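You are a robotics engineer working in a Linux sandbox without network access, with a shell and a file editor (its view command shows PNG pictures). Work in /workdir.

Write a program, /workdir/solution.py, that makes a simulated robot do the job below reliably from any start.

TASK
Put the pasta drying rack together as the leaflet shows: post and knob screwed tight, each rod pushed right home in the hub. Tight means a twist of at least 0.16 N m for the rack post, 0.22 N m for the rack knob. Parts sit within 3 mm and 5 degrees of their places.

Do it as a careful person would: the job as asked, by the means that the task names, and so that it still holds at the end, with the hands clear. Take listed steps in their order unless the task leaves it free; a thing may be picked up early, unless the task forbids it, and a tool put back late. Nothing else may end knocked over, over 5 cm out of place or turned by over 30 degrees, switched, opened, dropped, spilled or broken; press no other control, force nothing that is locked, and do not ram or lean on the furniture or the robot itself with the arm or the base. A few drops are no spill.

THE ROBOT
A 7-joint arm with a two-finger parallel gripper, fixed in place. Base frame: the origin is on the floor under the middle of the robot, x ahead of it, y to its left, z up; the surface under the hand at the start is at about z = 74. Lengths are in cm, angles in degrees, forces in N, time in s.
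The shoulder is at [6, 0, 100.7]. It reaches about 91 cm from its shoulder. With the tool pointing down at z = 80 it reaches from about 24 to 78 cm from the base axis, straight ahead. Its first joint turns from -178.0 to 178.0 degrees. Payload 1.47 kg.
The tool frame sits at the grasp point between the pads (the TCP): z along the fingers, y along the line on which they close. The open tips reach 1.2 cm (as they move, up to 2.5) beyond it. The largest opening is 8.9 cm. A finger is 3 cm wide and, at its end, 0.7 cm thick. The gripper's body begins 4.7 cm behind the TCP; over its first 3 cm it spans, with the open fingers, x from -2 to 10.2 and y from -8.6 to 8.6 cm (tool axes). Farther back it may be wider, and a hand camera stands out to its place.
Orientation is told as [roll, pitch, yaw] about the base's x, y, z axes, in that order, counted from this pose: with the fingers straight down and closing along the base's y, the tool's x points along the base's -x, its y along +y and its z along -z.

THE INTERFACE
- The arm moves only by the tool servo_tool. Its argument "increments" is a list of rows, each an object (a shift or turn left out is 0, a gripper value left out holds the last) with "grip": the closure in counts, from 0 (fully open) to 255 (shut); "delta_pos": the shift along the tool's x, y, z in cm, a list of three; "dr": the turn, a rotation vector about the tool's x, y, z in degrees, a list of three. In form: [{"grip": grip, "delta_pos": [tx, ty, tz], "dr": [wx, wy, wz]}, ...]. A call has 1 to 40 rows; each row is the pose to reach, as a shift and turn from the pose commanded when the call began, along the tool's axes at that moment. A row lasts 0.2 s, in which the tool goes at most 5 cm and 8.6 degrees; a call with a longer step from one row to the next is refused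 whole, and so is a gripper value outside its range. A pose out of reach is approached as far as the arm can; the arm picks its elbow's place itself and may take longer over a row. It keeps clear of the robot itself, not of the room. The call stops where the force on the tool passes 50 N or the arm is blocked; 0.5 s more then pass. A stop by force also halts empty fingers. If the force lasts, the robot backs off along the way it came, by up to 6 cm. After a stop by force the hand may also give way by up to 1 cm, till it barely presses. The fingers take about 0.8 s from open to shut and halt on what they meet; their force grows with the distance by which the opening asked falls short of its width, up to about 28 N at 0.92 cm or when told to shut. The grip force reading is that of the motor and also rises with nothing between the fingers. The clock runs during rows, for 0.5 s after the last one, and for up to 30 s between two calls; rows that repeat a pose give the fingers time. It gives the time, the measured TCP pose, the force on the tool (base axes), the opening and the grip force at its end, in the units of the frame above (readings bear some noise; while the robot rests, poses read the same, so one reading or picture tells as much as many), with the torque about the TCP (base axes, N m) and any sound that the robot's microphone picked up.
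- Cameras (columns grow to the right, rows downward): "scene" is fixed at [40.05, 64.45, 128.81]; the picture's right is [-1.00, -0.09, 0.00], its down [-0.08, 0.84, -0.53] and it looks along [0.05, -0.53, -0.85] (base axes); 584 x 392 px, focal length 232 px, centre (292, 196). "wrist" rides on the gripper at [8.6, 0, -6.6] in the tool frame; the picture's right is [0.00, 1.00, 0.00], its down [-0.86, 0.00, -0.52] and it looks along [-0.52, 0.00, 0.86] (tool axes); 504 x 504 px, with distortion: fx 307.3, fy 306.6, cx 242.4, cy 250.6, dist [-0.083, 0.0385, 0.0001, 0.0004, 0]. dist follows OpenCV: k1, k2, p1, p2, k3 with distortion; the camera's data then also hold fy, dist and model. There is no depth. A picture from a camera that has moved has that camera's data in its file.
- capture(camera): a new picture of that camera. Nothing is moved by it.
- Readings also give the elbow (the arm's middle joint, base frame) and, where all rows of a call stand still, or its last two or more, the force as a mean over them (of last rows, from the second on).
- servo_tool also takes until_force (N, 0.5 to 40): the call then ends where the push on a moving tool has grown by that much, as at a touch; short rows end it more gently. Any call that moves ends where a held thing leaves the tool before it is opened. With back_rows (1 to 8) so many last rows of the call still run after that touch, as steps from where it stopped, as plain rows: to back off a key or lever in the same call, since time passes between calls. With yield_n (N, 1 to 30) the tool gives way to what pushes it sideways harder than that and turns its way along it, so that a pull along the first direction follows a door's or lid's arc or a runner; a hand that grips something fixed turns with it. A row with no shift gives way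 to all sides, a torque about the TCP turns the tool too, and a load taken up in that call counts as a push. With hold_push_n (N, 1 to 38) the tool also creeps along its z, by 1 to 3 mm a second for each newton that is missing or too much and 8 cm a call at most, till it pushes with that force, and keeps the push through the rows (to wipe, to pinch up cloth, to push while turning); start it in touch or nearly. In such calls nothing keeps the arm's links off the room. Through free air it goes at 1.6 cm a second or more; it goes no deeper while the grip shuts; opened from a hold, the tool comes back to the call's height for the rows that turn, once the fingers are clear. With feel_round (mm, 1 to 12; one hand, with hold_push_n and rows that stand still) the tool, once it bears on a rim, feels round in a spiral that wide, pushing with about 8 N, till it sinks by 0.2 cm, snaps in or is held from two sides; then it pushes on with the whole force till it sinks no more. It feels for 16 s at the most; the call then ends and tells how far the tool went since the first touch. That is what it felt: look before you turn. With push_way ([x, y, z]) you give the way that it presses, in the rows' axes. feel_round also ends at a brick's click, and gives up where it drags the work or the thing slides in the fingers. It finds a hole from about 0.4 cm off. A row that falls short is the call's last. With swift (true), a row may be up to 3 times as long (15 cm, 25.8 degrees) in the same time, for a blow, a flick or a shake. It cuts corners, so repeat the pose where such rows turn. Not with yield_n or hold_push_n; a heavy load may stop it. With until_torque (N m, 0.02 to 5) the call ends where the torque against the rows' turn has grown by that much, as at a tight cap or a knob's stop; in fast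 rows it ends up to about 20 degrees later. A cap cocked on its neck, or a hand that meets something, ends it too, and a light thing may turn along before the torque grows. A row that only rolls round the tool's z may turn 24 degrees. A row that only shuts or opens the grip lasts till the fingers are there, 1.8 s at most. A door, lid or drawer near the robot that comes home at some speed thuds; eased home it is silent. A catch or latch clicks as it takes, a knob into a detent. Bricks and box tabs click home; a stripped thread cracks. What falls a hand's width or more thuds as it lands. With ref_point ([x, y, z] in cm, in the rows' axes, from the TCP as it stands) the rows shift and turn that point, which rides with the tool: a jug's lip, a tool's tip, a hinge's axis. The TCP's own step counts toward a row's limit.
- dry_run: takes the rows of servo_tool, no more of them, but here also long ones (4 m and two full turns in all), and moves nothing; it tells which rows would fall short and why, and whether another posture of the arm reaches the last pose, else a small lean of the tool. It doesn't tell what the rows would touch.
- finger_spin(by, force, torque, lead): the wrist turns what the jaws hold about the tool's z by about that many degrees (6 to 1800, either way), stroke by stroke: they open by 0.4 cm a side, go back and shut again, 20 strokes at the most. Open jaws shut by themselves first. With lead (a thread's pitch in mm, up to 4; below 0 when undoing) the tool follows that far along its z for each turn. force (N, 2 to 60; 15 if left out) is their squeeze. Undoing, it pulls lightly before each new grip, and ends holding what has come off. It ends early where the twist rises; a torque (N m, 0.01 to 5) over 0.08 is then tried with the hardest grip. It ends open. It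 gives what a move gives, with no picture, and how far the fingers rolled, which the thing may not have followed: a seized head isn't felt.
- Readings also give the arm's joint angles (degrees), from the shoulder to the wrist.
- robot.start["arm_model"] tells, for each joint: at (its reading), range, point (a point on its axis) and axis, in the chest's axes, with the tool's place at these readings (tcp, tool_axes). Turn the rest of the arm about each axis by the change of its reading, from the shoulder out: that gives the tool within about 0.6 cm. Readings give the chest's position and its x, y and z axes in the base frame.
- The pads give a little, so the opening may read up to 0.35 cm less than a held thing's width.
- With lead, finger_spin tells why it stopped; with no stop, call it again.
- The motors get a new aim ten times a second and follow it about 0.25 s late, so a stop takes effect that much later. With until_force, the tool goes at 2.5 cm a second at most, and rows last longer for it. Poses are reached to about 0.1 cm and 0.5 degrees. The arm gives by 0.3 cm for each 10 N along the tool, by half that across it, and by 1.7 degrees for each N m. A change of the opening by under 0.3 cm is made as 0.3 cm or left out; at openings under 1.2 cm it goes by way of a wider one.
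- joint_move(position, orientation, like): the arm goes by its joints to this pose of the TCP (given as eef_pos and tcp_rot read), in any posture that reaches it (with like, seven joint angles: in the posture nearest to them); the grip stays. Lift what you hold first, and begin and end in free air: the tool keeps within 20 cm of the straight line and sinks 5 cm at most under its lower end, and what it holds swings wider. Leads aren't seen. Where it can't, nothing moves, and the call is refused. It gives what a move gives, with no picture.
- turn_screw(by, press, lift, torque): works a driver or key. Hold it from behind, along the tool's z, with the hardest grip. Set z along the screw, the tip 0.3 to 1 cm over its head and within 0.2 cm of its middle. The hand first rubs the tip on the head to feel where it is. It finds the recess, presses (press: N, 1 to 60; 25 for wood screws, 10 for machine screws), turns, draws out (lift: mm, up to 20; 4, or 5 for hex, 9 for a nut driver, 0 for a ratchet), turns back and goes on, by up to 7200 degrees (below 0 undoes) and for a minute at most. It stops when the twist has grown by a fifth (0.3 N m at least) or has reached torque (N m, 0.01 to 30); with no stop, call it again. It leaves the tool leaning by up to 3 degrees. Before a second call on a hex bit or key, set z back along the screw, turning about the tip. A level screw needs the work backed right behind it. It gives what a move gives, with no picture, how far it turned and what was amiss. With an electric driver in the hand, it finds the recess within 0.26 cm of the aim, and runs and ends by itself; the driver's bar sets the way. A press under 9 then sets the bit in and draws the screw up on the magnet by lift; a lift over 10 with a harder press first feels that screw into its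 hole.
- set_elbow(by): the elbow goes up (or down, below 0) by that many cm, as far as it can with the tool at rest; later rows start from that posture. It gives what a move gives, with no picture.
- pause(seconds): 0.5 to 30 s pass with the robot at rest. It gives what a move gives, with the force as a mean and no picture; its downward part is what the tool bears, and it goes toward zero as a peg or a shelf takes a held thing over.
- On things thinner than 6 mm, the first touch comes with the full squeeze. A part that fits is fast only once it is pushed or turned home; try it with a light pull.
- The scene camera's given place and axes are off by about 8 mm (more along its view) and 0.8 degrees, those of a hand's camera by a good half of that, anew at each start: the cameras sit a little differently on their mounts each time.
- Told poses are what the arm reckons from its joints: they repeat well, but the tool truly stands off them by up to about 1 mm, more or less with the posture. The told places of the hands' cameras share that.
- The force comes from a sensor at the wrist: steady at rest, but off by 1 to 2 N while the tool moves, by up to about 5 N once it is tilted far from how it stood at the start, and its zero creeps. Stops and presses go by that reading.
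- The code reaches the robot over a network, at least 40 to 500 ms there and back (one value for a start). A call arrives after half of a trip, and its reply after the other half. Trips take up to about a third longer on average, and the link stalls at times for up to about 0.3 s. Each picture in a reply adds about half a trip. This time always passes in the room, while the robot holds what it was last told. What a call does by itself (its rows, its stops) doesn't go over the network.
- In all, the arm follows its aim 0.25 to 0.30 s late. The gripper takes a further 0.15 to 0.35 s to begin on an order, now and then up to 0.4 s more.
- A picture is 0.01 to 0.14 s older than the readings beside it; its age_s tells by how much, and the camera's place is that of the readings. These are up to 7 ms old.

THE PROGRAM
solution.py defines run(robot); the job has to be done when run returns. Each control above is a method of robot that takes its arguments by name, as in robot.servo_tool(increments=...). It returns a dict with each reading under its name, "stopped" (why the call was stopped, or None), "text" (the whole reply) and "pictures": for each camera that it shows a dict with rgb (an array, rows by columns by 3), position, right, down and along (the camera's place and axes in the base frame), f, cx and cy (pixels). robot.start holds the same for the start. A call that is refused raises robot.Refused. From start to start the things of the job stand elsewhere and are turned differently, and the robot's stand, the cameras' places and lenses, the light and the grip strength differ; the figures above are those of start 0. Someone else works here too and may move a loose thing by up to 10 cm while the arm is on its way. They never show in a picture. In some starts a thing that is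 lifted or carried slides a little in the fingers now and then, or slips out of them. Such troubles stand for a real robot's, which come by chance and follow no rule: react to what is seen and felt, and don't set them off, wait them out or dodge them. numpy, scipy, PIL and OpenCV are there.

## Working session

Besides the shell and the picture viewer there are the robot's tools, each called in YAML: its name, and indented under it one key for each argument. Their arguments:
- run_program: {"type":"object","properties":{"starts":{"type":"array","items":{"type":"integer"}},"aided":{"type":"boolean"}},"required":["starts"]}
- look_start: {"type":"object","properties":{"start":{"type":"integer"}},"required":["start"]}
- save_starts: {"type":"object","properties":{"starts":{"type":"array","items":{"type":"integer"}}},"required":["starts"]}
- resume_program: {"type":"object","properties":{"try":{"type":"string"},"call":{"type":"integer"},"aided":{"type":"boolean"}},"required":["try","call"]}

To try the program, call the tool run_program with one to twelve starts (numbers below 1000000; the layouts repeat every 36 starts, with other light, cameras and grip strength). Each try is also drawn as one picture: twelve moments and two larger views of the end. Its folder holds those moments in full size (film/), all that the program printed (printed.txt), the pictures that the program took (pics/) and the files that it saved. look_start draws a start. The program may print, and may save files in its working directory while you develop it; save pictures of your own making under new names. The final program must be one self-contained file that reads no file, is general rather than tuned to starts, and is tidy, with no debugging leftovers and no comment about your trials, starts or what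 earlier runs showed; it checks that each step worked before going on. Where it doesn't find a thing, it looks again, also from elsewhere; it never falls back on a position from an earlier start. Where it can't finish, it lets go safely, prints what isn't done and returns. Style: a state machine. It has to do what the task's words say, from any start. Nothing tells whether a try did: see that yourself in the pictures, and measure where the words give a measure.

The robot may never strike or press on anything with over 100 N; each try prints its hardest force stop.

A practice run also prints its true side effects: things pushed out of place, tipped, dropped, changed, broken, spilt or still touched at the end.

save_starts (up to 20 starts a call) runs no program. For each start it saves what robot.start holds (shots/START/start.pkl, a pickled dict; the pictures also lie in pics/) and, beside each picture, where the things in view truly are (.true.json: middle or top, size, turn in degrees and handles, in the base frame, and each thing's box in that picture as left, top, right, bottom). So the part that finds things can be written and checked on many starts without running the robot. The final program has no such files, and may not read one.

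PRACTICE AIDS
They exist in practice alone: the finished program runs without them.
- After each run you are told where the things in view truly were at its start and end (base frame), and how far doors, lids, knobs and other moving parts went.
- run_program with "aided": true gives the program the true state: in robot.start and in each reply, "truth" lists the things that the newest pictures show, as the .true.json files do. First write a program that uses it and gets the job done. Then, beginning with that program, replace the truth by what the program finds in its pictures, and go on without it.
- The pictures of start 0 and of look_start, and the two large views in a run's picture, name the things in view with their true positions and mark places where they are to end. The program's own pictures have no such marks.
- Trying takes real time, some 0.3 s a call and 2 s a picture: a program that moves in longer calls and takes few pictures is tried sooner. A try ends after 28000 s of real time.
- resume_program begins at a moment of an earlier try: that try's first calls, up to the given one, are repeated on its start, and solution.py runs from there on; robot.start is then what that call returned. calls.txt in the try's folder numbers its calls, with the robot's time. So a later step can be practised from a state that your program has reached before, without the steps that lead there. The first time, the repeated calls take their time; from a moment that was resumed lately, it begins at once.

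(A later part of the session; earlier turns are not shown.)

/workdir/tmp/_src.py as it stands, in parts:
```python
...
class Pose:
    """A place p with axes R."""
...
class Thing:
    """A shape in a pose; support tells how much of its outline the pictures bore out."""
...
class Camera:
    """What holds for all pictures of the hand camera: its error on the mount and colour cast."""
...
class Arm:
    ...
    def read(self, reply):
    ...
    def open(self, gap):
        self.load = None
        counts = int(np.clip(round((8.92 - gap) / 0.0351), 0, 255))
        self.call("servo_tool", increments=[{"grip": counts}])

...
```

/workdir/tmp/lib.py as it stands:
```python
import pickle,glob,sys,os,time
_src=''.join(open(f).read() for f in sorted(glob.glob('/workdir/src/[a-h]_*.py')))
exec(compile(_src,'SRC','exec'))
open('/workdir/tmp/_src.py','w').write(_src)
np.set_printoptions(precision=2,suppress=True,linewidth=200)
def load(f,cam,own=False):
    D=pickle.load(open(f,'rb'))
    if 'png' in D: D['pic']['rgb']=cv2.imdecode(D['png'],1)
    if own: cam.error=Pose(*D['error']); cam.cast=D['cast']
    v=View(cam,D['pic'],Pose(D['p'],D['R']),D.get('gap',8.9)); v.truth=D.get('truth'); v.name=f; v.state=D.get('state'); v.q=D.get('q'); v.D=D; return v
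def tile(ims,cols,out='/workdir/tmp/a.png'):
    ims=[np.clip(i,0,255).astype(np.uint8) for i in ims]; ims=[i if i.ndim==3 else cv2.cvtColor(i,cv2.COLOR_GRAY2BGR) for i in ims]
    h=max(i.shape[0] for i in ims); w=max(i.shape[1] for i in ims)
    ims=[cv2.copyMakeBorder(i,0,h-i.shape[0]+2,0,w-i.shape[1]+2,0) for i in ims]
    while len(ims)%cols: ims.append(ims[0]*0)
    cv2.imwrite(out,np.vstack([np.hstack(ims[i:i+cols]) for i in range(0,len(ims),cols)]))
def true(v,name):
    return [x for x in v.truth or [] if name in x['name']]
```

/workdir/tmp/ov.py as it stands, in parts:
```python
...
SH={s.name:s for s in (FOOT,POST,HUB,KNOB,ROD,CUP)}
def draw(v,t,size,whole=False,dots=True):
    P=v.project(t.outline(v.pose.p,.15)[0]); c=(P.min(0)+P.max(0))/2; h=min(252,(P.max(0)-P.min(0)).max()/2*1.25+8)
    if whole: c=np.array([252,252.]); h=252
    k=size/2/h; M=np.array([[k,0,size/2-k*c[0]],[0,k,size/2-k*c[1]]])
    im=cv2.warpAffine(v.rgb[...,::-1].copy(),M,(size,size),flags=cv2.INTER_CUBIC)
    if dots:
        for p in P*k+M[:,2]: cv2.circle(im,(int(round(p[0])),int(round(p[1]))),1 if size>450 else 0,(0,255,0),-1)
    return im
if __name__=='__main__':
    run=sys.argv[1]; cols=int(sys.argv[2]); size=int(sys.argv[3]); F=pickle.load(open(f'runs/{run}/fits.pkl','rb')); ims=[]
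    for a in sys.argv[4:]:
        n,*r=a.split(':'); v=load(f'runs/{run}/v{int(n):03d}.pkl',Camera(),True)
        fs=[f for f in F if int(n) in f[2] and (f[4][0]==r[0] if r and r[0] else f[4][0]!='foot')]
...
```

View /workdir/tmp/a.png

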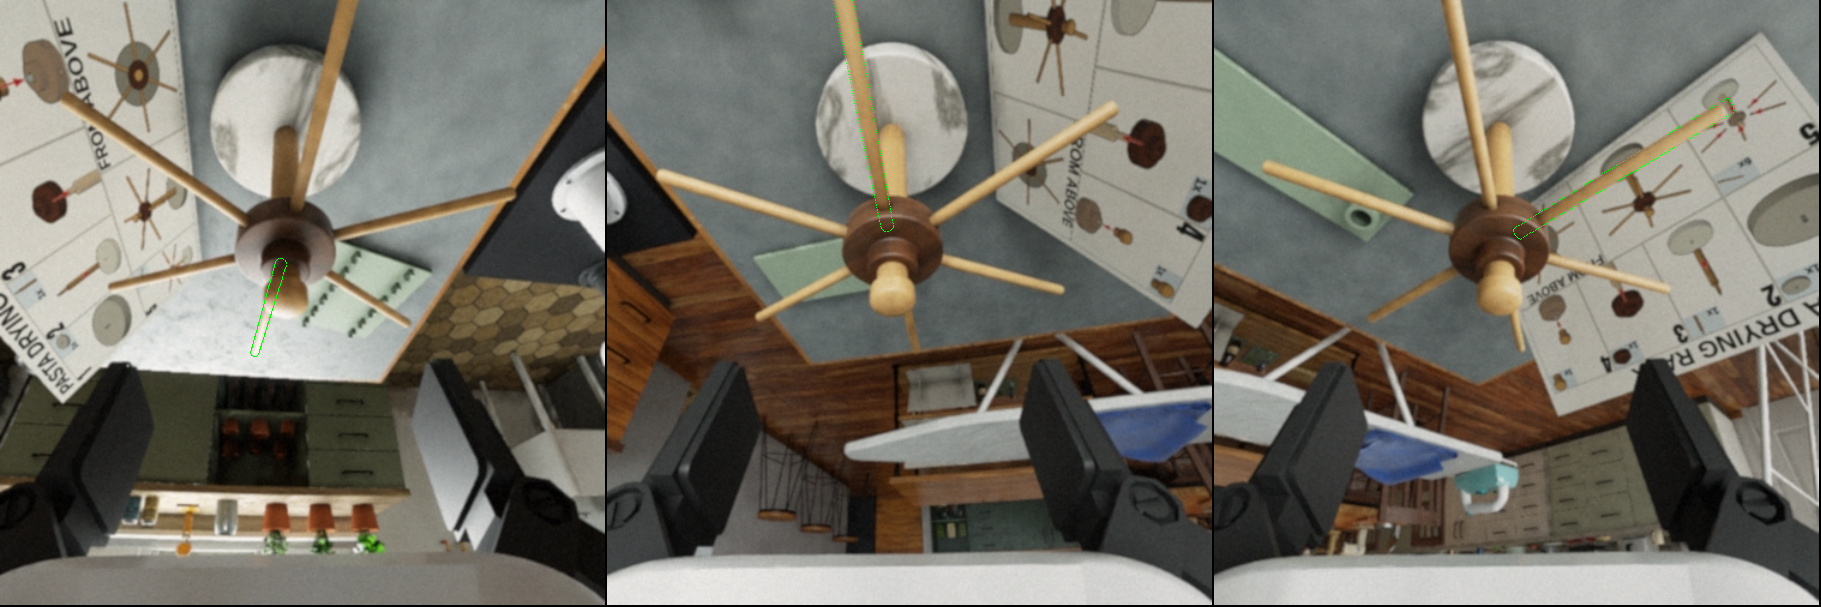

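```bash
cd /workdir && grep -v "jm \[" runs/026_start21/printed.txt | cut -c1-190 | sed -n 1,175p
```

```text
SURVEY call 0 t=0 cpu=1
    DROPS planned {'post': 0, 'hub': 1, 'knob': 0} {np.int64(4), np.int64(5)}
    fit foot v6 s0.82 [44.93  9.33 76.5 ] tilt 0.0 az 179.5 err [ 0.13 -0.07 -0.  ] tilt 0
    track post v6 s0.22 [44.82  9.26 90.28] tilt 0.0 az -90.7 err [-10.78  18.26  13.88] tilt 90
CALIBRATE call 12 t=17 cpu=6
    fit foot v6 s0.55 [44.82  9.49 76.5 ] tilt 0.0 az -151.4 err [ 0.02  0.09 -0.  ] tilt 0
    fit foot v6 s0.55 [44.82  9.49 76.5 ] tilt 0.0 az -136.7 err [ 0.02  0.09 -0.  ] tilt 0
CALIBRATE: the views of the foot don't agree
    camera [0. 0. 0.] [0. 0. 0.]
RECOVER call 22 t=39 cpu=7
SURVEY call 24 t=42 cpu=7
    fit foot v16 s0.74 [50.94 14.79 76.5 ] tilt 0.0 az 117.2 err [ 0.14 -0.01 -0.  ] tilt 0
    track post v16 s0.45 [51.24 14.98 89.33] tilt 0.1 az -176.3 err [-4.36 23.98 12.93] tilt 90
CALIBRATE call 36 t=59 cpu=13
    fit foot v16 s0.95 [50.8  14.82 76.5 ] tilt 0.0 az -90.8 err [ 0.    0.02 -0.  ] tilt 0
    fit foot v16 s0.95 [50.8  14.82 76.5 ] tilt 0.0 az -84.7 err [0.   0.02 0.  ] tilt 0
    fit foot v16 s0.92 [50.82 14.85 76.5 ] tilt 0.0 az -11.3 err [ 0.02  0.05 -0.  ] tilt 0
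    camera [ 0.13  0.13 -0.49] [-0.11 -0.32  0.2 ]
TAKE_STOCK call 46 t=79 cpu=18
    identify hub v16 s0.89 [45.41 -9.39 76.92] tilt 1.2 az -35.9 err [ 0.01 -0.09 -0.18] tilt 0 yaw 64
    identify rod v16 s0.93 [41.5  58.03 76.37] tilt 90.1 az 25.5 err [-0.    0.13 -0.23] tilt 90 yaw 116
    identify rod v16 s0.86 [50.18 39.9  76.48] tilt 90.6 az 25.8 err [ 0.08  0.1  -0.12] tilt 90 yaw 116
    identify rod v16 s0.90 [48.43 43.52 76.47] tilt 90.0 az 25.5 err [ 0.03  0.12 -0.13] tilt 90 yaw 116
    identify rod v16 s0.90 [43.23 54.4  76.32] tilt 90.5 az 25.6 err [ 0.03  0.1  -0.28] tilt 90 yaw 116
    identify rod v16 s0.90 [44.94 50.76 76.33] tilt 89.6 az 25.5 err [-0.06  0.06 -0.27] tilt 90 yaw 116
    identify rod v16 s0.90 [46.73 47.14 76.47] tilt 90.5 az 25.7 err [ 0.03  0.04 -0.13] tilt 90 yaw 116
    identify knob v16 s0.73 [ 37.56 -21.96  76.49] tilt 107.7 az -82.4 err [-0.04  0.74  0.69] tilt 0
LOCATE call 46 t=79 cpu=23
LOCATE: no loose post is found
RECOVER call 46 t=79 cpu=23
SURVEY call 48 t=91 cpu=23
    fit foot v26 s0.96 [50.84 14.89 76.5 ] tilt 0.0 az 69.9 err [0.04 0.09 0.  ] tilt 0
    track post v26 s0.27 [50.64 14.85 90.51] tilt 0.1 az -153.4 err [-4.96 23.85 14.11] tilt 90
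TAKE_STOCK call 60 t=110 cpu=28
    identify hub v26 s0.88 [45.35 -9.33 76.99] tilt 2.7 az -129.7 err [-0.05 -0.03 -0.11] tilt 0 yaw 64
    identify post v26 s0.79 [55.73 -9.   76.37] tilt 90.0 az 120.1 err [ 0.13  0.   -0.03] tilt 90
    identify rod v26 s0.92 [50.21 39.93 76.42] tilt 90.8 az 25.9 err [ 0.11  0.13 -0.18] tilt 90 yaw 116
    identify rod v26 s0.90 [41.59 58.01 76.49] tilt 91.0 az 26.2 err [ 0.09  0.11 -0.11] tilt 90 yaw 116
    identify rod v26 s0.96 [45.03 50.8  76.4 ] tilt 90.8 az 25.8 err [ 0.03  0.1  -0.2 ] tilt 90 yaw 116
    identify rod v26 s0.94 [48.45 43.55 76.38] tilt 90.5 az 25.7 err [ 0.05  0.15 -0.22] tilt 90 yaw 116
    identify rod v26 s0.94 [46.74 47.15 76.43] tilt 90.8 az 25.8 err [ 0.04  0.05 -0.17] tilt 90 yaw 116
    identify rod v26 s0.94 [43.3  54.39 76.46] tilt 90.7 az 25.8 err [ 0.1   0.09 -0.14] tilt 90 yaw 116
    identify knob v26 s0.76 [ 37.57 -22.59  75.47] tilt 5.4 az 69.4 err [-0.03  0.11 -0.33] tilt 0
LOCATE call 60 t=110 cpu=35
    identify post v28 s0.81 [55.66 -9.   76.41] tilt 89.9 az 120.2 err [0.06 0.   0.01] tilt 90
    plan mount grip [ 1.08  0.   16.26] lean 55 open 4.6 cost 1.4 0.7 0.4 [  7   6   0 139 -62  37 119] [ -6  12   0 111  50  86  52]
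PICK call 64 t=129 cpu=36
    track post v29 s0.92 [55.64 -9.01 76.41] tilt 90.0 az 120.1 err [ 0.04 -0.01  0.01] tilt 90
    fit post v30 s0.96 [55.65 -9.03 76.4 ] tilt 90.1 az 120.2 err [ 0.05 -0.03  0.  ] tilt 90
    fit post v31 s0.95 [55.6  -8.98 81.39] tilt 89.8 az 120.3 err [ 0.    0.02 -0.01] tilt 90
      load moved [-0.02  0.01  0.04] 0.1 deg
MOUNT call 72 t=148 cpu=36
    #73 [59.97, -16.22, 97.43] F [-0.8, -2.8, 6.3] gap 0.0 ['heard: thud', 'stopped: the held thing left the tool ['heard: thud']
MOUNT: the post has left the fingers
RECOVER call 73 t=150 cpu=37
SURVEY call 75 t=153 cpu=37
    fit foot v37 s0.96 [50.81 14.91 76.5 ] tilt 0.0 az 39.6 err [0.01 0.11 0.  ] tilt 0
    track post v37 s0.46 [50.7  14.94 91.74] tilt 0.1 az -83.7 err [-15.    28.34  16.24] tilt 90
TAKE_STOCK call 88 t=174 cpu=41
    identify hub v37 s0.91 [45.36 -9.35 76.94] tilt 0.3 az 54.6 err [-0.04 -0.05 -0.16] tilt 0 yaw 64
    identify post v37 s0.74 [ 65.79 -13.4   75.49] tilt 89.8 az 120.5 err [ 0.09 -0.   -0.01] tilt 90
    identify rod v37 s0.94 [44.95 50.82 76.43] tilt 90.1 az 25.4 err [-0.05  0.12 -0.17] tilt 90 yaw 116
    identify rod v37 s0.93 [43.24 54.46 76.45] tilt 89.5 az 25.2 err [ 0.04  0.16 -0.15] tilt 90 yaw 116
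    identify rod v37 s0.91 [50.13 39.95 76.51] tilt 90.1 az 25.6 err [ 0.03  0.15 -0.09] tilt 90 yaw 116
    identify rod v37 s0.96 [46.68 47.21 76.42] tilt 90.0 az 25.4 err [-0.02  0.11 -0.18] tilt 90 yaw 116
    identify rod v37 s0.95 [48.48 43.58 76.5 ] tilt 90.3 az 25.5 err [ 0.08  0.18 -0.1 ] tilt 90 yaw 116
    identify rod v37 s0.89 [41.48 58.11 76.48] tilt 88.9 az 24.8 err [-0.02  0.21 -0.12] tilt 90 yaw 116
    identify knob v37 s0.71 [ 37.63 -22.54  75.63] tilt 2.2 az 120.8 err [ 0.03  0.16 -0.17] tilt 0
LOCATE call 88 t=174 cpu=48
    identify post v39 s0.86 [ 65.73 -13.39  75.48] tilt 90.0 az 120.5 err [ 0.03  0.01 -0.02] tilt 90
    plan mount grip [ 1.77  0.   13.74] lean 55 open 4.6 cost 1.5 1.0 0.3 [ -2  23   0 117 -59  35 106] [ 43  18   0 106 -47  90 -47]
PICK call 93 t=195 cpu=48
    track post v40 s0.93 [ 65.67 -13.35  75.52] tilt 90.1 az 120.5 err [-0.03  0.05  0.02] tilt 90
    fit post v41 s0.97 [ 65.68 -13.37  75.53] tilt 90.2 az 120.5 err [-0.02  0.03  0.03] tilt 90
    fit post v42 s0.97 [ 65.62 -13.44  80.44] tilt 90.2 az 120.4 err [ 0.02 -0.04  0.04] tilt 90
      load moved [ 0.05 -0.02 -0.02] 0.2 deg
MOUNT call 102 t=213 cpu=49
    fit foot v43 s0.98 [50.83 14.75 76.5 ] tilt 0.0 az -82.8 err [ 0.03 -0.05  0.  ] tilt 0
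    fit post v43 s0.86 [50.82 14.78 93.84] tilt 0.3 az 122.1 err [-0.08  0.08  0.34] tilt 2
      load moved [-0.1   0.02  0.11] 0.5 deg
    fit foot v44 s0.99 [50.88 14.79 76.5 ] tilt 0.0 az -80.8 err [ 0.08 -0.01 -0.  ] tilt 0
    fit post v44 s0.93 [50.85 14.75 91.35] tilt 0.1 az 8.1 err [0.05 0.05 0.25] tilt 2
      load moved [-0.    0.02  0.04] 0.2 deg
    #109 [50.29, 16.59, 93.11] F [-0.1, 0.4, 0.3] gap 2.95 ["stopped in row 7: touch 
    #110 [50.28, 16.6, 93.11] F [0.2, 0.1, 0.5] gap 2.95 ["stopped in row 4: touch 
    pushed post short 1.24
    fit foot v45 s0.99 [50.86 14.72 76.5 ] tilt 0.0 az -79.4 err [ 0.06 -0.08  0.  ] tilt 0
    fit post v45 s0.92 [50.94 14.79 91.37] tilt 0.6 az 179.3 err [0.04 0.09 0.27] tilt 2
      load moved [0.01 0.01 0.04] 0.1 deg
    #115 [50.44, 16.64, 93.12] F [0.7, 0.0, 0.2] gap 2.95 ["stopped in row 7: touch 
    #116 [50.45, 16.65, 93.12] F [0.2, -0.1, 0.3] gap 2.95 ["stopped in row 4: touch 
    pushed post short 1.22
    fit foot v46 s1.00 [50.86 14.73 76.5 ] tilt 0.0 az -78.5 err [ 0.06 -0.07  0.  ] tilt 0
    fit post v46 s0.93 [50.78 15.   91.35] tilt 0.1 az 66.7 err [-0.02  0.1   0.25] tilt 2
      load moved [0.01 0.   0.03] 0.1 deg
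    #121 [50.41, 16.72, 93.1] F [-0.3, 0.0, 0.2] gap 2.95 ["stopped in row 7: touch 
    #122 [50.38, 16.78, 93.09] F [0.1, 0.0, 0.3] gap 2.95 ["stopped in row 4: touch 
    pushed post short 1.17
    fit foot v47 s0.99 [50.88 14.71 76.5 ] tilt 0.0 az -79.2 err [ 0.08 -0.09  0.  ] tilt 0
    fit post v47 s0.93 [50.73 14.76 91.48] tilt 0.4 az 111.7 err [0.03 0.06 0.28] tilt 2
      load moved [0.01 0.   0.03] 0.1 deg
    #127 [50.15, 16.67, 93.11] F [0.2, 0.0, 0.6] gap 2.95 ["stopped in row 7: touch 
    #128 [50.15, 16.68, 93.11] F [0.1, 0.0, 0.6] gap 2.95 ["stopped in row 4: touch 
    pushed post short 1.15
    fit foot v48 s0.99 [50.88 14.69 76.5 ] tilt 0.0 az -79.6 err [ 0.08 -0.11  0.  ] tilt 0
    fit post v48 s0.91 [50.81 14.7  91.38] tilt 0.4 az 99.2 err [0.01 0.   0.18] tilt 2
      load moved [0.01 0.   0.03] 0.1 deg
    #133 [50.34, 16.52, 93.13] F [0.0, 0.3, 0.5] gap 2.95 ["stopped in row 7: touch 
    #134 [50.34, 16.53, 93.13] F [0.0, 0.0, 0.5] gap 2.95 ["stopped in row 4: touch 
    pushed post short 1.14
    fit foot v49 s1.00 [50.85 14.77 76.5 ] tilt 0.0 az -79.2 err [ 0.05 -0.03 -0.  ] tilt 0
    fit post v49 s0.92 [50.78 14.84 91.37] tilt 0.2 az -79.8 err [-0.02  0.04  0.17] tilt 1
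      load moved [ 0.01 -0.    0.03] 0.1 deg
    #139 [50.34, 16.62, 93.13] F [0.1, 0.2, 0.1] gap 2.95 ["stopped in row 8: touch 
    #140 [50.35, 16.63, 93.13] F [-0.1, 0.0, 0.3] gap 2.95 ["stopped in row 4: touch 
    pushed post short 1.13
    fit foot v50 s1.00 [50.87 14.72 76.5 ] tilt 0.0 az -78.3 err [ 0.07 -0.08  0.  ] tilt 0
    fit post v50 s0.90 [51.02 14.85 91.41] tilt 0.2 az -82.7 err [0.02 0.05 0.11] tilt 1
      load moved [ 0.01 -0.    0.03] 0.1 deg
    #145 [50.55, 16.84, 93.14] F [0.0, 0.1, 0.1] gap 2.95 ["stopped in row 8: touch 
    #146 [50.55, 16.85, 93.13] F [0.0, 0.0, 0.2] gap 2.95 ["stopped in row 4: touch 
    pushed post short 1.10
    fit foot v51 s1.00 [50.86 14.71 76.5 ] tilt 0.0 az -77.8 err [ 0.06 -0.09  0.  ] tilt 0
    fit post v51 s0.86 [50.91 15.05 91.45] tilt 0.3 az 15.5 err [0.01 0.05 0.15] tilt 1
      load moved [0.   0.   0.03] 0.1 deg
    #151 [50.41, 16.84, 93.12] F [-0.1, 0.0, 0.4] gap 2.95 ["stopped in row 8: touch 
    #152 [50.41, 16.86, 93.12] F [0.0, 0.0, 0.3] gap 2.95 ["stopped in row 4: touch 
    pushed post short 1.06
    fit foot v52 s1.00 [50.86 14.69 76.5 ] tilt 0.0 az -77.9 err [ 0.06 -0.11  0.  ] tilt 0
    fit post v52 s0.86 [50.7  15.12 91.37] tilt 0.3 az -80.5 err [-0.    0.02  0.17] tilt 1
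      load moved [ 0.01 -0.    0.03] 0.0 deg
    #157 [50.32, 16.63, 92.21] F [0.3, -2.2, -2.3] gap 2.95 ["stopped in row 16: touch 
    #158 [50.32, 16.64, 92.2] F [-0.5, -2.9, 0.6] gap 2.95 ["stopped in row 3: touch 
    pushed post short 0.13
    track post v53 s0.88 [50.8  14.82 89.89] tilt 0.1 az -163.5 err [ 0.    0.02 -0.01] tilt 0
TIGHTEN call 161 t=288 cpu=50
    fit foot v54 s1.00 [50.78 14.84 76.5 ] tilt 0.0 az -88.4 err [-0.02  0.04 -0.  ] tilt 0
    fit post v54 s0.55 [50.63 14.78 89.37] tilt 0.0 az -149.8 err [-0.17 -0.02 -0.53] tilt 0
    spin 0.28 None 180.0 2 gap 4.49 [50.81, 14.7, 97.3] [ 22   0  -4 116   0  64  93] []
    spin 0.28 None 180.0 2 gap 4.49 [50.82, 14.82, 97.24] [ 19   0  -1 116   0  64  93] []
    spin 0.28 None 180.0 2 gap 4.49 [50.8, 14.74, 97.18] [ 17   0   2 116   0  64  94] []
    spin 0.28 None 180.0 2 gap 4.49 [50.75, 14.83, 97.15] [ 15   0   4 116   0  64  93] []
    spin 0.28 None 180.0 2 gap 4.49 [50.78, 14.74, 97.09] [ 13   0   5 116   0  64  93] []
    spin 0.28 None 180.0 2 gap 4.49 [50.77, 14.8, 97.06] [ 12   0   6 116   0  64  94] []
    spin 0.28 None 180.0 2 gap 4.49 [50.79, 14.75, 97.0] [ 12   0   7 116   0  64  94] []
    spin 0.28 the twist at the wrist rose to the torque asked for 132.0 3 gap 4.49 [50.74, 14.79, 96.96] [ 11   0   8 116   0  64  37] []
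    track post v56 s0.74 [50.81 14.78 89.39] tilt 0.1 az 10.0 err [ 0.01 -0.02 -0.01] tilt 0
LOCATE call 190 t=413 cpu=51
    identify hub v58 s0.85 [45.36 -9.33 77.06] tilt 0.5 az 113.6 err [-0.04 -0.03 -0.04] tilt 0 yaw 64
    plan mount grip [0.   0.   5.25] lean -0 open 5.4 cost 0.7 0.1 0.0 [-13  -4   0 139   0  45   2] [18 -1  0 97  0 84  3]
PICK call 195 t=422 cpu=51
    track hub v59 s0.82 [45.37 -9.33 77.05] tilt 0.1 az 94.9 err [-0.03 -0.03 -0.05] tilt 0 yaw 64
    fit hub v60 s0.74 [45.36 -9.33 77.06] tilt 0.2 az 121.6 err [-0.04 -0.03 -0.04] tilt 0 yaw 64
    fit hub v61 s0.82 [45.33 -9.24 82.03] tilt 0.2 az 65.5 err [-0.07  0.06 -0.07] tilt 0 yaw 64
    track hub v61 s0.77 [45.33 -9.24 82.04] tilt 0.7 az 3.4 err [-0.07  0.06 -0.06] tilt 0 yaw 64
      load moved [-0.02 -0.   -0.02] 0.0 deg
MOUNT call 203 t=437 cpu=52
    DROP hub [ 49.83   8.83 107.79]
    #206 [49.77, 8.84, 110.79] F [0.0, -0.2, 0.3] gap 4.75 ['heard: thud'] ['heard: thud']
MOUNT: dropped on purpose
RECOVER call 208 t=446 cpu=52
SURVEY call 210 t=450 cpu=52
    fit foot v67 s0.84 [50.82 14.85 76.5 ] tilt 0.0 az -65.8 err [0.02 0.05 0.  ] tilt 0
    track post v67 s0.68 [50.82 14.8  89.36] tilt 0.0 az -139.5 err [ 0.02 -0.   -0.04] tilt 0
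    track hub v67 s0.19 [50.7  14.77 97.21] tilt 0.0 az 52.4 err [ 1.1   6.07 17.41] tilt 0 yaw 81
TAKE_STOCK call 223 t=468 cpu=57
    identify hub v67 s0.86 [49.61  8.66 79.62] tilt 0.7 az -47.8 err [ 0.01 -0.04 -0.18] tilt 0 yaw 81
    identify rod v67 s0.93 [41.43 58.01 76.25] tilt 89.9 az 25.5 err [-0.07  0.11 -0.35] tilt 90 yaw 116
    identify rod v67 s0.93 [43.16 54.36 76.25] tilt 90.1 az 25.6 err [-0.04  0.06 -0.35] tilt 90 yaw 116
    identify rod v67 s0.85 [50.12 39.89 76.4 ] tilt 91.0 az 25.8 err [ 0.02  0.09 -0.2 ] tilt 90 yaw 116
    identify rod v67 s0.89 [48.42 43.5  76.48] tilt 90.4 az 25.6 err [ 0.02  0.1  -0.12] tilt 90 yaw 116
    identify rod v67 s0.92 [44.92 50.75 76.27] tilt 91.1 az 25.8 err [-0.08  0.05 -0.33] tilt 90 yaw 116
    identify rod v67 s0.88 [46.68 47.12 76.38] tilt 91.3 az 25.8 err [-0.02  0.02 -0.22] tilt 90 yaw 116
    identify knob v67 s0.75 [ 37.51 -21.82  76.56] tilt 107.3 az -85.1 err [-0.09  0.88  0.76] tilt 0
LOCATE call 223 t=468 cpu=60
```

```bash
cd /workdir && grep -v "jm \[" runs/026_start21/printed.txt | cut -c1-170 | grep -n "MOUNT call 265" ; grep -v "jm \[" runs/026_start21/printed.txt | cut -c1-170 | awk '/LOCATE call 25[0-9]/,/SURVEY/' | head -40; echo ------; grep -v "jm \[" runs/026_start21/printed.txt | cut -c1-170 | awk '/MOUNT call 533/,/SURVEY/' | grep -v "fit foot\|fit post\|fit hub" | head -50
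```

```text
202:MOUNT call 265 t=561 cpu=63
------
MOUNT call 533 t=1180 cpu=106
    fit rod v164 s0.79 [40.41 24.08 99.83] tilt 90.1 az 138.5 err [ 0.01 -0.02 -0.07] tilt 90 yaw -131
    track rod v164 s0.89 [40.41 24.08 99.32] tilt 85.9 az 138.5 err [ 0.01 -0.02 -0.58] tilt 90 yaw -131
      load moved [0.04 0.01 1.15] 4.2 deg
    fit rod v165 s0.87 [40.9  23.51 96.88] tilt 90.0 az 138.9 err [ 0.1   0.01 -0.52] tilt 94 yaw -116
      load moved [-0.   -0.01 -0.01] 0.1 deg
    #540 [41.14, 23.29, 98.73] F [-0.6, 0.8, 0.1] gap 0.96 ["stopped in row 10: touch 
    #541 [41.13, 23.28, 98.72] F [-0.9, 0.6, -0.1] gap 0.96 ["stopped in row 4: touch 
    pushed rod short 2.77
    fit rod v166 s0.82 [40.91 23.62 96.98] tilt 90.2 az 138.4 err [ 0.01 -0.08 -0.52] tilt 94 yaw -116
    track rod v166 s0.81 [40.9  23.62 96.73] tilt 87.8 az 138.3 err [ 0.   -0.08 -0.77] tilt 94 yaw -116
      load moved [-0.    0.   -0.04] 0.2 deg
    #546 [41.19, 23.32, 98.92] F [-0.6, 0.4, 0.2] gap 0.96 ["stopped in row 10: touch 
    #547 [41.19, 23.32, 98.93] F [-0.7, 0.6, -0.2] gap 0.96 ["stopped in row 3: touch 
    pushed rod short 2.76
    fit rod v167 s0.71 [41.01 23.75 96.87] tilt 89.8 az 138.3 err [ 0.01 -0.05 -0.53] tilt 94 yaw -118
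    track rod v167 s0.81 [41.   23.75 96.84] tilt 89.3 az 138.3 err [ 0.   -0.05 -0.56] tilt 94 yaw -118
      load moved [ 0.01 -0.02  0.1 ] 0.5 deg
    #552 [41.21, 23.39, 98.77] F [-0.7, 0.7, -0.1] gap 0.96 ["stopped in row 10: touch 
    #553 [41.21, 23.39, 98.77] F [-0.8, 0.7, 0.2] gap 0.96 ["stopped in row 3: touch 
    pushed rod short 2.77
    fit rod v168 s0.85 [40.88 23.63 96.66] tilt 89.7 az 138.3 err [ 0.08 -0.07 -0.64] tilt 94 yaw -116
    track rod v168 s0.80 [40.88 23.63 96.47] tilt 87.8 az 138.2 err [ 0.08 -0.07 -0.83] tilt 94 yaw -116
      load moved [-0.   -0.   -0.01] 0.0 deg
    #558 [41.12, 23.31, 98.65] F [-0.8, 0.5, -0.2] gap 0.96 ["stopped in row 10: touch 
    #559 [41.11, 23.31, 98.65] F [-0.7, 0.9, 0.2] gap 0.96 ["stopped in row 3: touch 
    pushed rod short 2.79
    fit rod v169 s0.86 [40.81 23.54 96.96] tilt 89.9 az 138.8 err [ 0.01 -0.06 -0.54] tilt 94 yaw -116
      load moved [-0.    0.   -0.04] 0.2 deg
    #564 [41.08, 23.21, 98.7] F [-0.6, 0.8, 0.1] gap 0.96 ["stopped in row 10: touch 
    #565 [41.08, 23.21, 98.7] F [-0.7, 1.0, 0.0] gap 0.96 ["stopped in row 4: touch 
    pushed rod short 2.76
    fit rod v170 s0.78 [40.82 23.58 96.85] tilt 90.2 az 138.5 err [ 0.02 -0.02 -0.55] tilt 95 yaw -115
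    track rod v170 s0.83 [40.81 23.59 96.93] tilt 89.8 az 138.5 err [ 0.01 -0.01 -0.47] tilt 95 yaw -115
      load moved [ 0.01  0.01 -0.04] 0.3 deg
    #570 [41.17, 23.34, 98.64] F [-0.4, 0.9, 0.0] gap 0.96 ["stopped in row 10: touch 
    #571 [41.18, 23.35, 98.64] F [-0.4, 0.7, 0.1] gap 0.96 ["stopped in row 3: touch 
    pushed rod short 2.79
    fit rod v171 s0.77 [40.93 23.71 97.1 ] tilt 89.8 az 138.5 err [ 0.03  0.01 -0.5 ] tilt 95 yaw -115
    track rod v171 s0.79 [40.94 23.7  96.95] tilt 89.1 az 138.5 err [ 0.04  0.   -0.65] tilt 95 yaw -115
      load moved [-0. -0.  0.] 0.0 deg
    #576 [41.25, 23.43, 98.88] F [-0.8, 0.6, -0.2] gap 0.96 ["stopped in row 10: touch 
    #577 [41.21, 23.4, 98.83] F [-0.5, 0.5, 0.4] gap 0.96 ["stopped in row 3: touch 
    pushed rod short 2.79
    fit rod v172 s0.82 [41.   23.74 96.93] tilt 90.3 az 138.7 err [ 0.   -0.06 -0.47] tilt 95 yaw -114
    track rod v172 s0.82 [41.01 23.73 96.78] tilt 89.8 az 138.7 err [ 0.01 -0.07 -0.62] tilt 95 yaw -114
      load moved [-0.   -0.   -0.01] 0.1 deg
    #582 [41.38, 23.56, 98.72] F [-0.7, 0.6, 0.0] gap 0.96 ["stopped in row 10: touch 
    #583 [41.39, 23.56, 98.72] F [-0.9, 0.9, -0.2] gap 0.96 ["stopped in row 4: touch 
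    pushed rod short 2.77
```

```bash
cd /workdir && for s in 7 23; do grep -v "jm \[" runs/026_start$s/printed.txt | cut -c1-170 | grep -B5 -A3 "knob isn't where"; echo; done; grep -v "jm \[" runs/026_start35/printed.txt | cut -c1-170 | grep -B6 -A1 "isn't seen between"; echo;  grep -v "jm \[" runs/026_start8/printed.txt | cut -c1-190 | grep -B9 "has left the f"; echo; grep -v "jm \[" runs/026_start16/printed.txt | cut -c1-170 | grep -B12 "isn't seen in its"
```

```text
LOCATE call 98 t=276 cpu=22
    identify knob v32 s0.97 [ 43.14 -13.76  75.89] tilt 179.8 az 111.5 err [-0.06 -0.06  0.09] tilt 180
    plan aside grip [1.64 0.   0.96] lean 115 open 5.0 cost 1.2 2.7 0.2 [ -78   53   35   94   15   89 -139] [-15  13   0 126  22  60  36]
PICK call 106 t=287 cpu=25
    track knob v33 s0.00 [ 43.14 -13.76  75.89] tilt 180.0 az 0.0 err [-5.56  0.64  0.09] tilt 180
PICK: the knob isn't where it was seen
RECOVER call 111 t=297 cpu=26
SURVEY call 113 t=301 cpu=26
    fit foot v39 s0.95 [59.46 16.03 76.5 ] tilt 0.0 az 20.6 err [-0.04 -0.07 -0.  ] tilt 0

LOCATE call 101 t=270 cpu=24
    identify knob v32 s0.92 [ 28.51 -37.81  75.92] tilt 179.7 az 48.4 err [-0.09 -0.01  0.12] tilt 180
    plan aside grip [1.64 0.   0.96] lean 115 open 5.0 cost 1.2 2.5 0.2 [ -3  57 -35  88 -17  88 136] [-54  32  -1  96 -20  69 -41]
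PICK call 109 t=283 cpu=26
    track knob v33 s0.00 [ 28.51 -37.81  75.92] tilt 180.0 az 0.0 err [2.91 8.89 0.22] tilt 95
PICK: the knob isn't where it was seen
RECOVER call 113 t=293 cpu=27
SURVEY call 115 t=296 cpu=27
    fit foot v39 s0.96 [52.78 -2.16 76.5 ] tilt 0.0 az 3.0 err [-0.02 -0.06  0.  ] tilt 0

LOCATE call 104 t=266 cpu=37
    identify hub v34 s0.80 [ 51.9  -11.66  76.77] tilt 8.7 az 92.5 err [ 0.   -0.06 -0.03] tilt 9 yaw 121
    plan mount grip [0.   0.   5.25] lean -0 open 5.4 cost 0.7 0.2 0.0 [-10   7   1 127 -12  45  86] [ 13  -6   0 103   0  83  -2]
PICK call 109 t=275 cpu=38
    track hub v35 s0.79 [ 51.91 -11.65  76.75] tilt 8.8 az 92.1 err [ 0.01 -0.05 -0.05] tilt 9 yaw 121
    fit hub v36 s0.15 [ 51.89 -11.67  76.75] tilt 8.8 az 91.9 err [-0.11 -6.07  0.55] tilt 0 yaw 119
PICK: the hub isn't seen between the fingers
RECOVER call 114 t=285 cpu=38

    plan mount grip [0.   0.   3.79] lean -0 open 5.0 cost 0.0 0.0 0.0 [-43  23   0 108   0  50   2] [16 16  0 78  0 86  1]
PICK call 135 t=323 cpu=33
    track knob v43 s0.95 [ 46.44 -37.18  75.71] tilt 0.0 az 88.7 err [ 0.04  0.02 -0.09] tilt 0
    fit knob v44 s0.93 [ 46.43 -37.19  75.71] tilt 0.0 az -165.9 err [ 0.03  0.01 -0.09] tilt 0
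    fit knob v45 s0.91 [ 46.44 -37.19  80.72] tilt 0.1 az -95.8 err [ 0.04  0.01 -0.08] tilt 0
      load moved [-0.01 -0.01  0.  ] 0.0 deg
MOUNT call 143 t=337 cpu=34
    #144 [51.6, -30.91, 87.48] F [-7.2, -7.4, -4.4] gap 0.0 ['stopped: the held thing left the tool 
    posture [ 8.  8. -1. 86.  0. 86. -8.] -> [-33.9, 21.5, -0.3, 104.3, 0.4, 55.2, -0.5]
MOUNT: the knob has left the fingers
--
PICK call 223 t=480 cpu=58
    track knob v74 s0.86 [54.18  1.28 75.63] tilt 76.0 az -111.1 err [-0.02  0.08  0.03] tilt 75
    fit knob v75 s0.94 [54.21  1.26 75.61] tilt 76.0 az -111.0 err [0.01 0.06 0.01] tilt 75
    fit knob v76 s0.72 [54.26  1.29 80.55] tilt 76.0 az -111.0 err [ 0.06  0.09 -0.05] tilt 76
    track knob v76 s0.90 [54.33  1.43 80.42] tilt 73.3 az -111.0 err [ 0.13  0.23 -0.18] tilt 76
      load moved [-0.01 -0.02  0.31] 2.7 deg
PUT_ASIDE call 232 t=501 cpu=58
    REFUSED joint_move [ -97.   31.   39.  112.   46.   55. -123.] it found no way there; nothing moved
    #234 [44.5, -37.32, 82.91] F [0.6, -0.2, -0.2] gap 0.0 ['heard: thud', 'stopped: the held thing left the tool ['heard: thud']
PUT_ASIDE: the knob has left the fingers

    fit rod v118 s0.94 [ 48.04  13.5  100.06] tilt 89.7 az 135.8 err [ 0.04  0.   -0.04] tilt 90 yaw -140
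      load moved [ 0. -0. -0.] 0.1 deg
    fit foot v119 s0.99 [58.06  3.9  76.51] tilt 0.0 az 6.3 err [ 0.06 -0.1   0.01] tilt 0
    fit post v119 s0.00 [58.02  3.92 89.38] tilt 0.0 az 0.0 err [ 0.02 -0.08 -0.02] tilt 0
    fit hub v119 s0.00 [58.02  3.92 97.79] tilt 0.0 az 0.0 err [ 0.02 -0.08 -0.01] tilt 0 yaw -104
    fit rod v119 s0.94 [48.51 13.24 96.88] tilt 90.1 az 135.8 err [ 0.01 -0.06 -0.02] tilt 90 yaw -134
      load moved [ 0.    0.   -0.01] 0.1 deg
    #396 [50.89, 10.79, 98.29] F [-0.9, 0.3, -0.4] gap 0.96 ["stopped in row 38: touch 
    pushed rod short -0.04
    track rod v120 s0.88 [50.92 10.8  96.62] tilt 92.2 az 135.7 err [ 0.02 -0.1  -0.08] tilt 92 yaw -121
INSPECT call 399 t=849 cpu=68
    track rod v123 s0.48 [66.45  6.42 96.66] tilt 93.2 az 17.9 err [ 6.15 -7.18  0.06] tilt 92 yaw 167
INSPECT: a rod isn't seen in its hole
```

```bash
cd /workdir && cat > tmp/t2.py <<'E'
# t2.py run view:fitIndexFromEnd ... : overlays of the k-th recorded fits of a view
exec(open('/workdir/tmp/ov.py').read().split("if __name__")[0])
run=sys.argv[1]; F=pickle.load(open(f'runs/{run}/fits.pkl','rb')); ims=[]
for a in sys.argv[3:]:
    n,sh=a.split(':'); v=load(f'runs/{run}/v{int(n):03d}.pkl',Camera(),True)
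    for f in [f for f in F if int(n) in f[2] and f[4][0]==sh][:2]:
        im=draw(v,Thing(SH[sh],Pose(*f[4][1:])),int(sys.argv[2]),sh=='rod'); cv2.putText(im,f'{n} {f[0]} {f[5]:.2f}',(4,14),0,.5,(255,255,255)); ims.append(im)
tile(ims,2)
E
python3 tmp/t2.py 026_start21 620 164:rod; grep -v "jm \[" runs/026_start21/printed.txt | cut -c1-170 | sed -n 195,225p
```

```text
    identify knob v78 s0.90 [ 37.6  -22.63  75.7 ] tilt 1.3 az 137.8 err [-0.    0.07 -0.1 ] tilt 0
    plan mount grip [0.   0.   3.79] lean -0 open 5.0 cost 0.0 0.3 0.0 [-36  -4   0 144   0  41  -6] [ 18  -1   0 100   0  81   3]
PICK call 257 t=546 cpu=63
    track knob v79 s0.91 [ 37.6  -22.69  75.72] tilt 0.1 az 148.5 err [ 0.    0.01 -0.08] tilt 0
    fit knob v80 s0.89 [ 37.64 -22.71  75.71] tilt 0.2 az 134.5 err [ 0.04 -0.01 -0.09] tilt 0
    fit knob v81 s0.93 [ 37.62 -22.64  80.68] tilt 0.3 az 81.4 err [ 0.02 -0.04 -0.12] tilt 0
      load moved [ 0.03 -0.    0.01] 0.1 deg
MOUNT call 265 t=561 cpu=63
    fit foot v82 s1.00 [50.77 14.85 76.5 ] tilt 0.0 az -88.1 err [-0.03  0.05 -0.  ] tilt 0
    fit post v82 s0.94 [50.79 14.81 89.37] tilt 0.0 az 77.5 err [-0.01  0.01 -0.03] tilt 0
    fit hub v82 s0.84 [50.78 14.85 97.78] tilt 0.0 az 91.8 err [-0.02  0.05 -0.02] tilt 0 yaw -42
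    fit knob v82 s0.56 [ 50.78  14.77 105.84] tilt 0.1 az -7.3 err [-0.02 -0.03 -0.16] tilt 6
    track knob v82 s0.61 [ 50.95  14.86 106.01] tilt 3.6 az 13.8 err [0.15 0.06 0.01] tilt 6
      load moved [ 0.1  -0.05 -0.16] 3.5 deg
    fit foot v83 s1.00 [50.8  14.83 76.5 ] tilt 0.0 az -84.4 err [ 0.    0.03 -0.  ] tilt 0
    fit post v83 s0.88 [50.83 14.78 89.37] tilt 0.0 az 104.8 err [ 0.03 -0.02 -0.03] tilt 0
    fit hub v83 s0.70 [50.79 14.83 97.78] tilt 0.0 az 77.7 err [-0.01  0.03 -0.02] tilt 0 yaw -42
    fit knob v83 s0.54 [ 50.85  14.86 103.55] tilt 0.1 az 3.4 err [0.15 0.06 0.05] tilt 7
    track knob v83 s0.55 [ 50.74  14.8  103.44] tilt 0.5 az -162.1 err [ 0.04  0.   -0.06] tilt 7
    track knob v83 s0.65 [ 50.56  14.81 103.36] tilt 13.7 az -164.8 err [-0.14  0.01 -0.14] tilt 7
    track knob v83 s0.65 [ 50.43  14.7  103.21] tilt 11.5 az 14.8 err [-0.27 -0.1  -0.29] tilt 7
    track knob v83 s0.53 [ 50.58  14.81 103.43] tilt 19.2 az -164.9 err [-0.12  0.01 -0.07] tilt 7
    track knob v83 s0.66 [ 50.37  14.69 103.37] tilt 30.3 az 14.9 err [-0.33 -0.11 -0.13] tilt 7
    track knob v83 s0.54 [ 50.53  14.76 104.44] tilt 43.2 az -165.0 err [-0.17 -0.04  0.94] tilt 7
    track knob v83 s0.62 [ 50.23  14.68 103.53] tilt 45.0 az 14.9 err [-0.47 -0.12  0.03] tilt 7
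MOUNT: the knob isn't seen clearly in the fingers
RECOVER call 271 t=572 cpu=65
    #274 [37.69, -22.64, 77.9] F [0.2, -0.2, 0.6] gap 3.31 ["stopped in row 26: touch 
SURVEY call 276 t=585 cpu=65
    fit foot v89 s0.94 [50.84 14.88 76.5 ] tilt 0.0 az 67.4 err [0.04 0.08 0.  ] tilt 0
    track hub v89 s0.87 [50.83 14.84 97.77] tilt 0.0 az -67.5 err [ 0.03  0.04 -0.03] tilt 0 yaw -42
```

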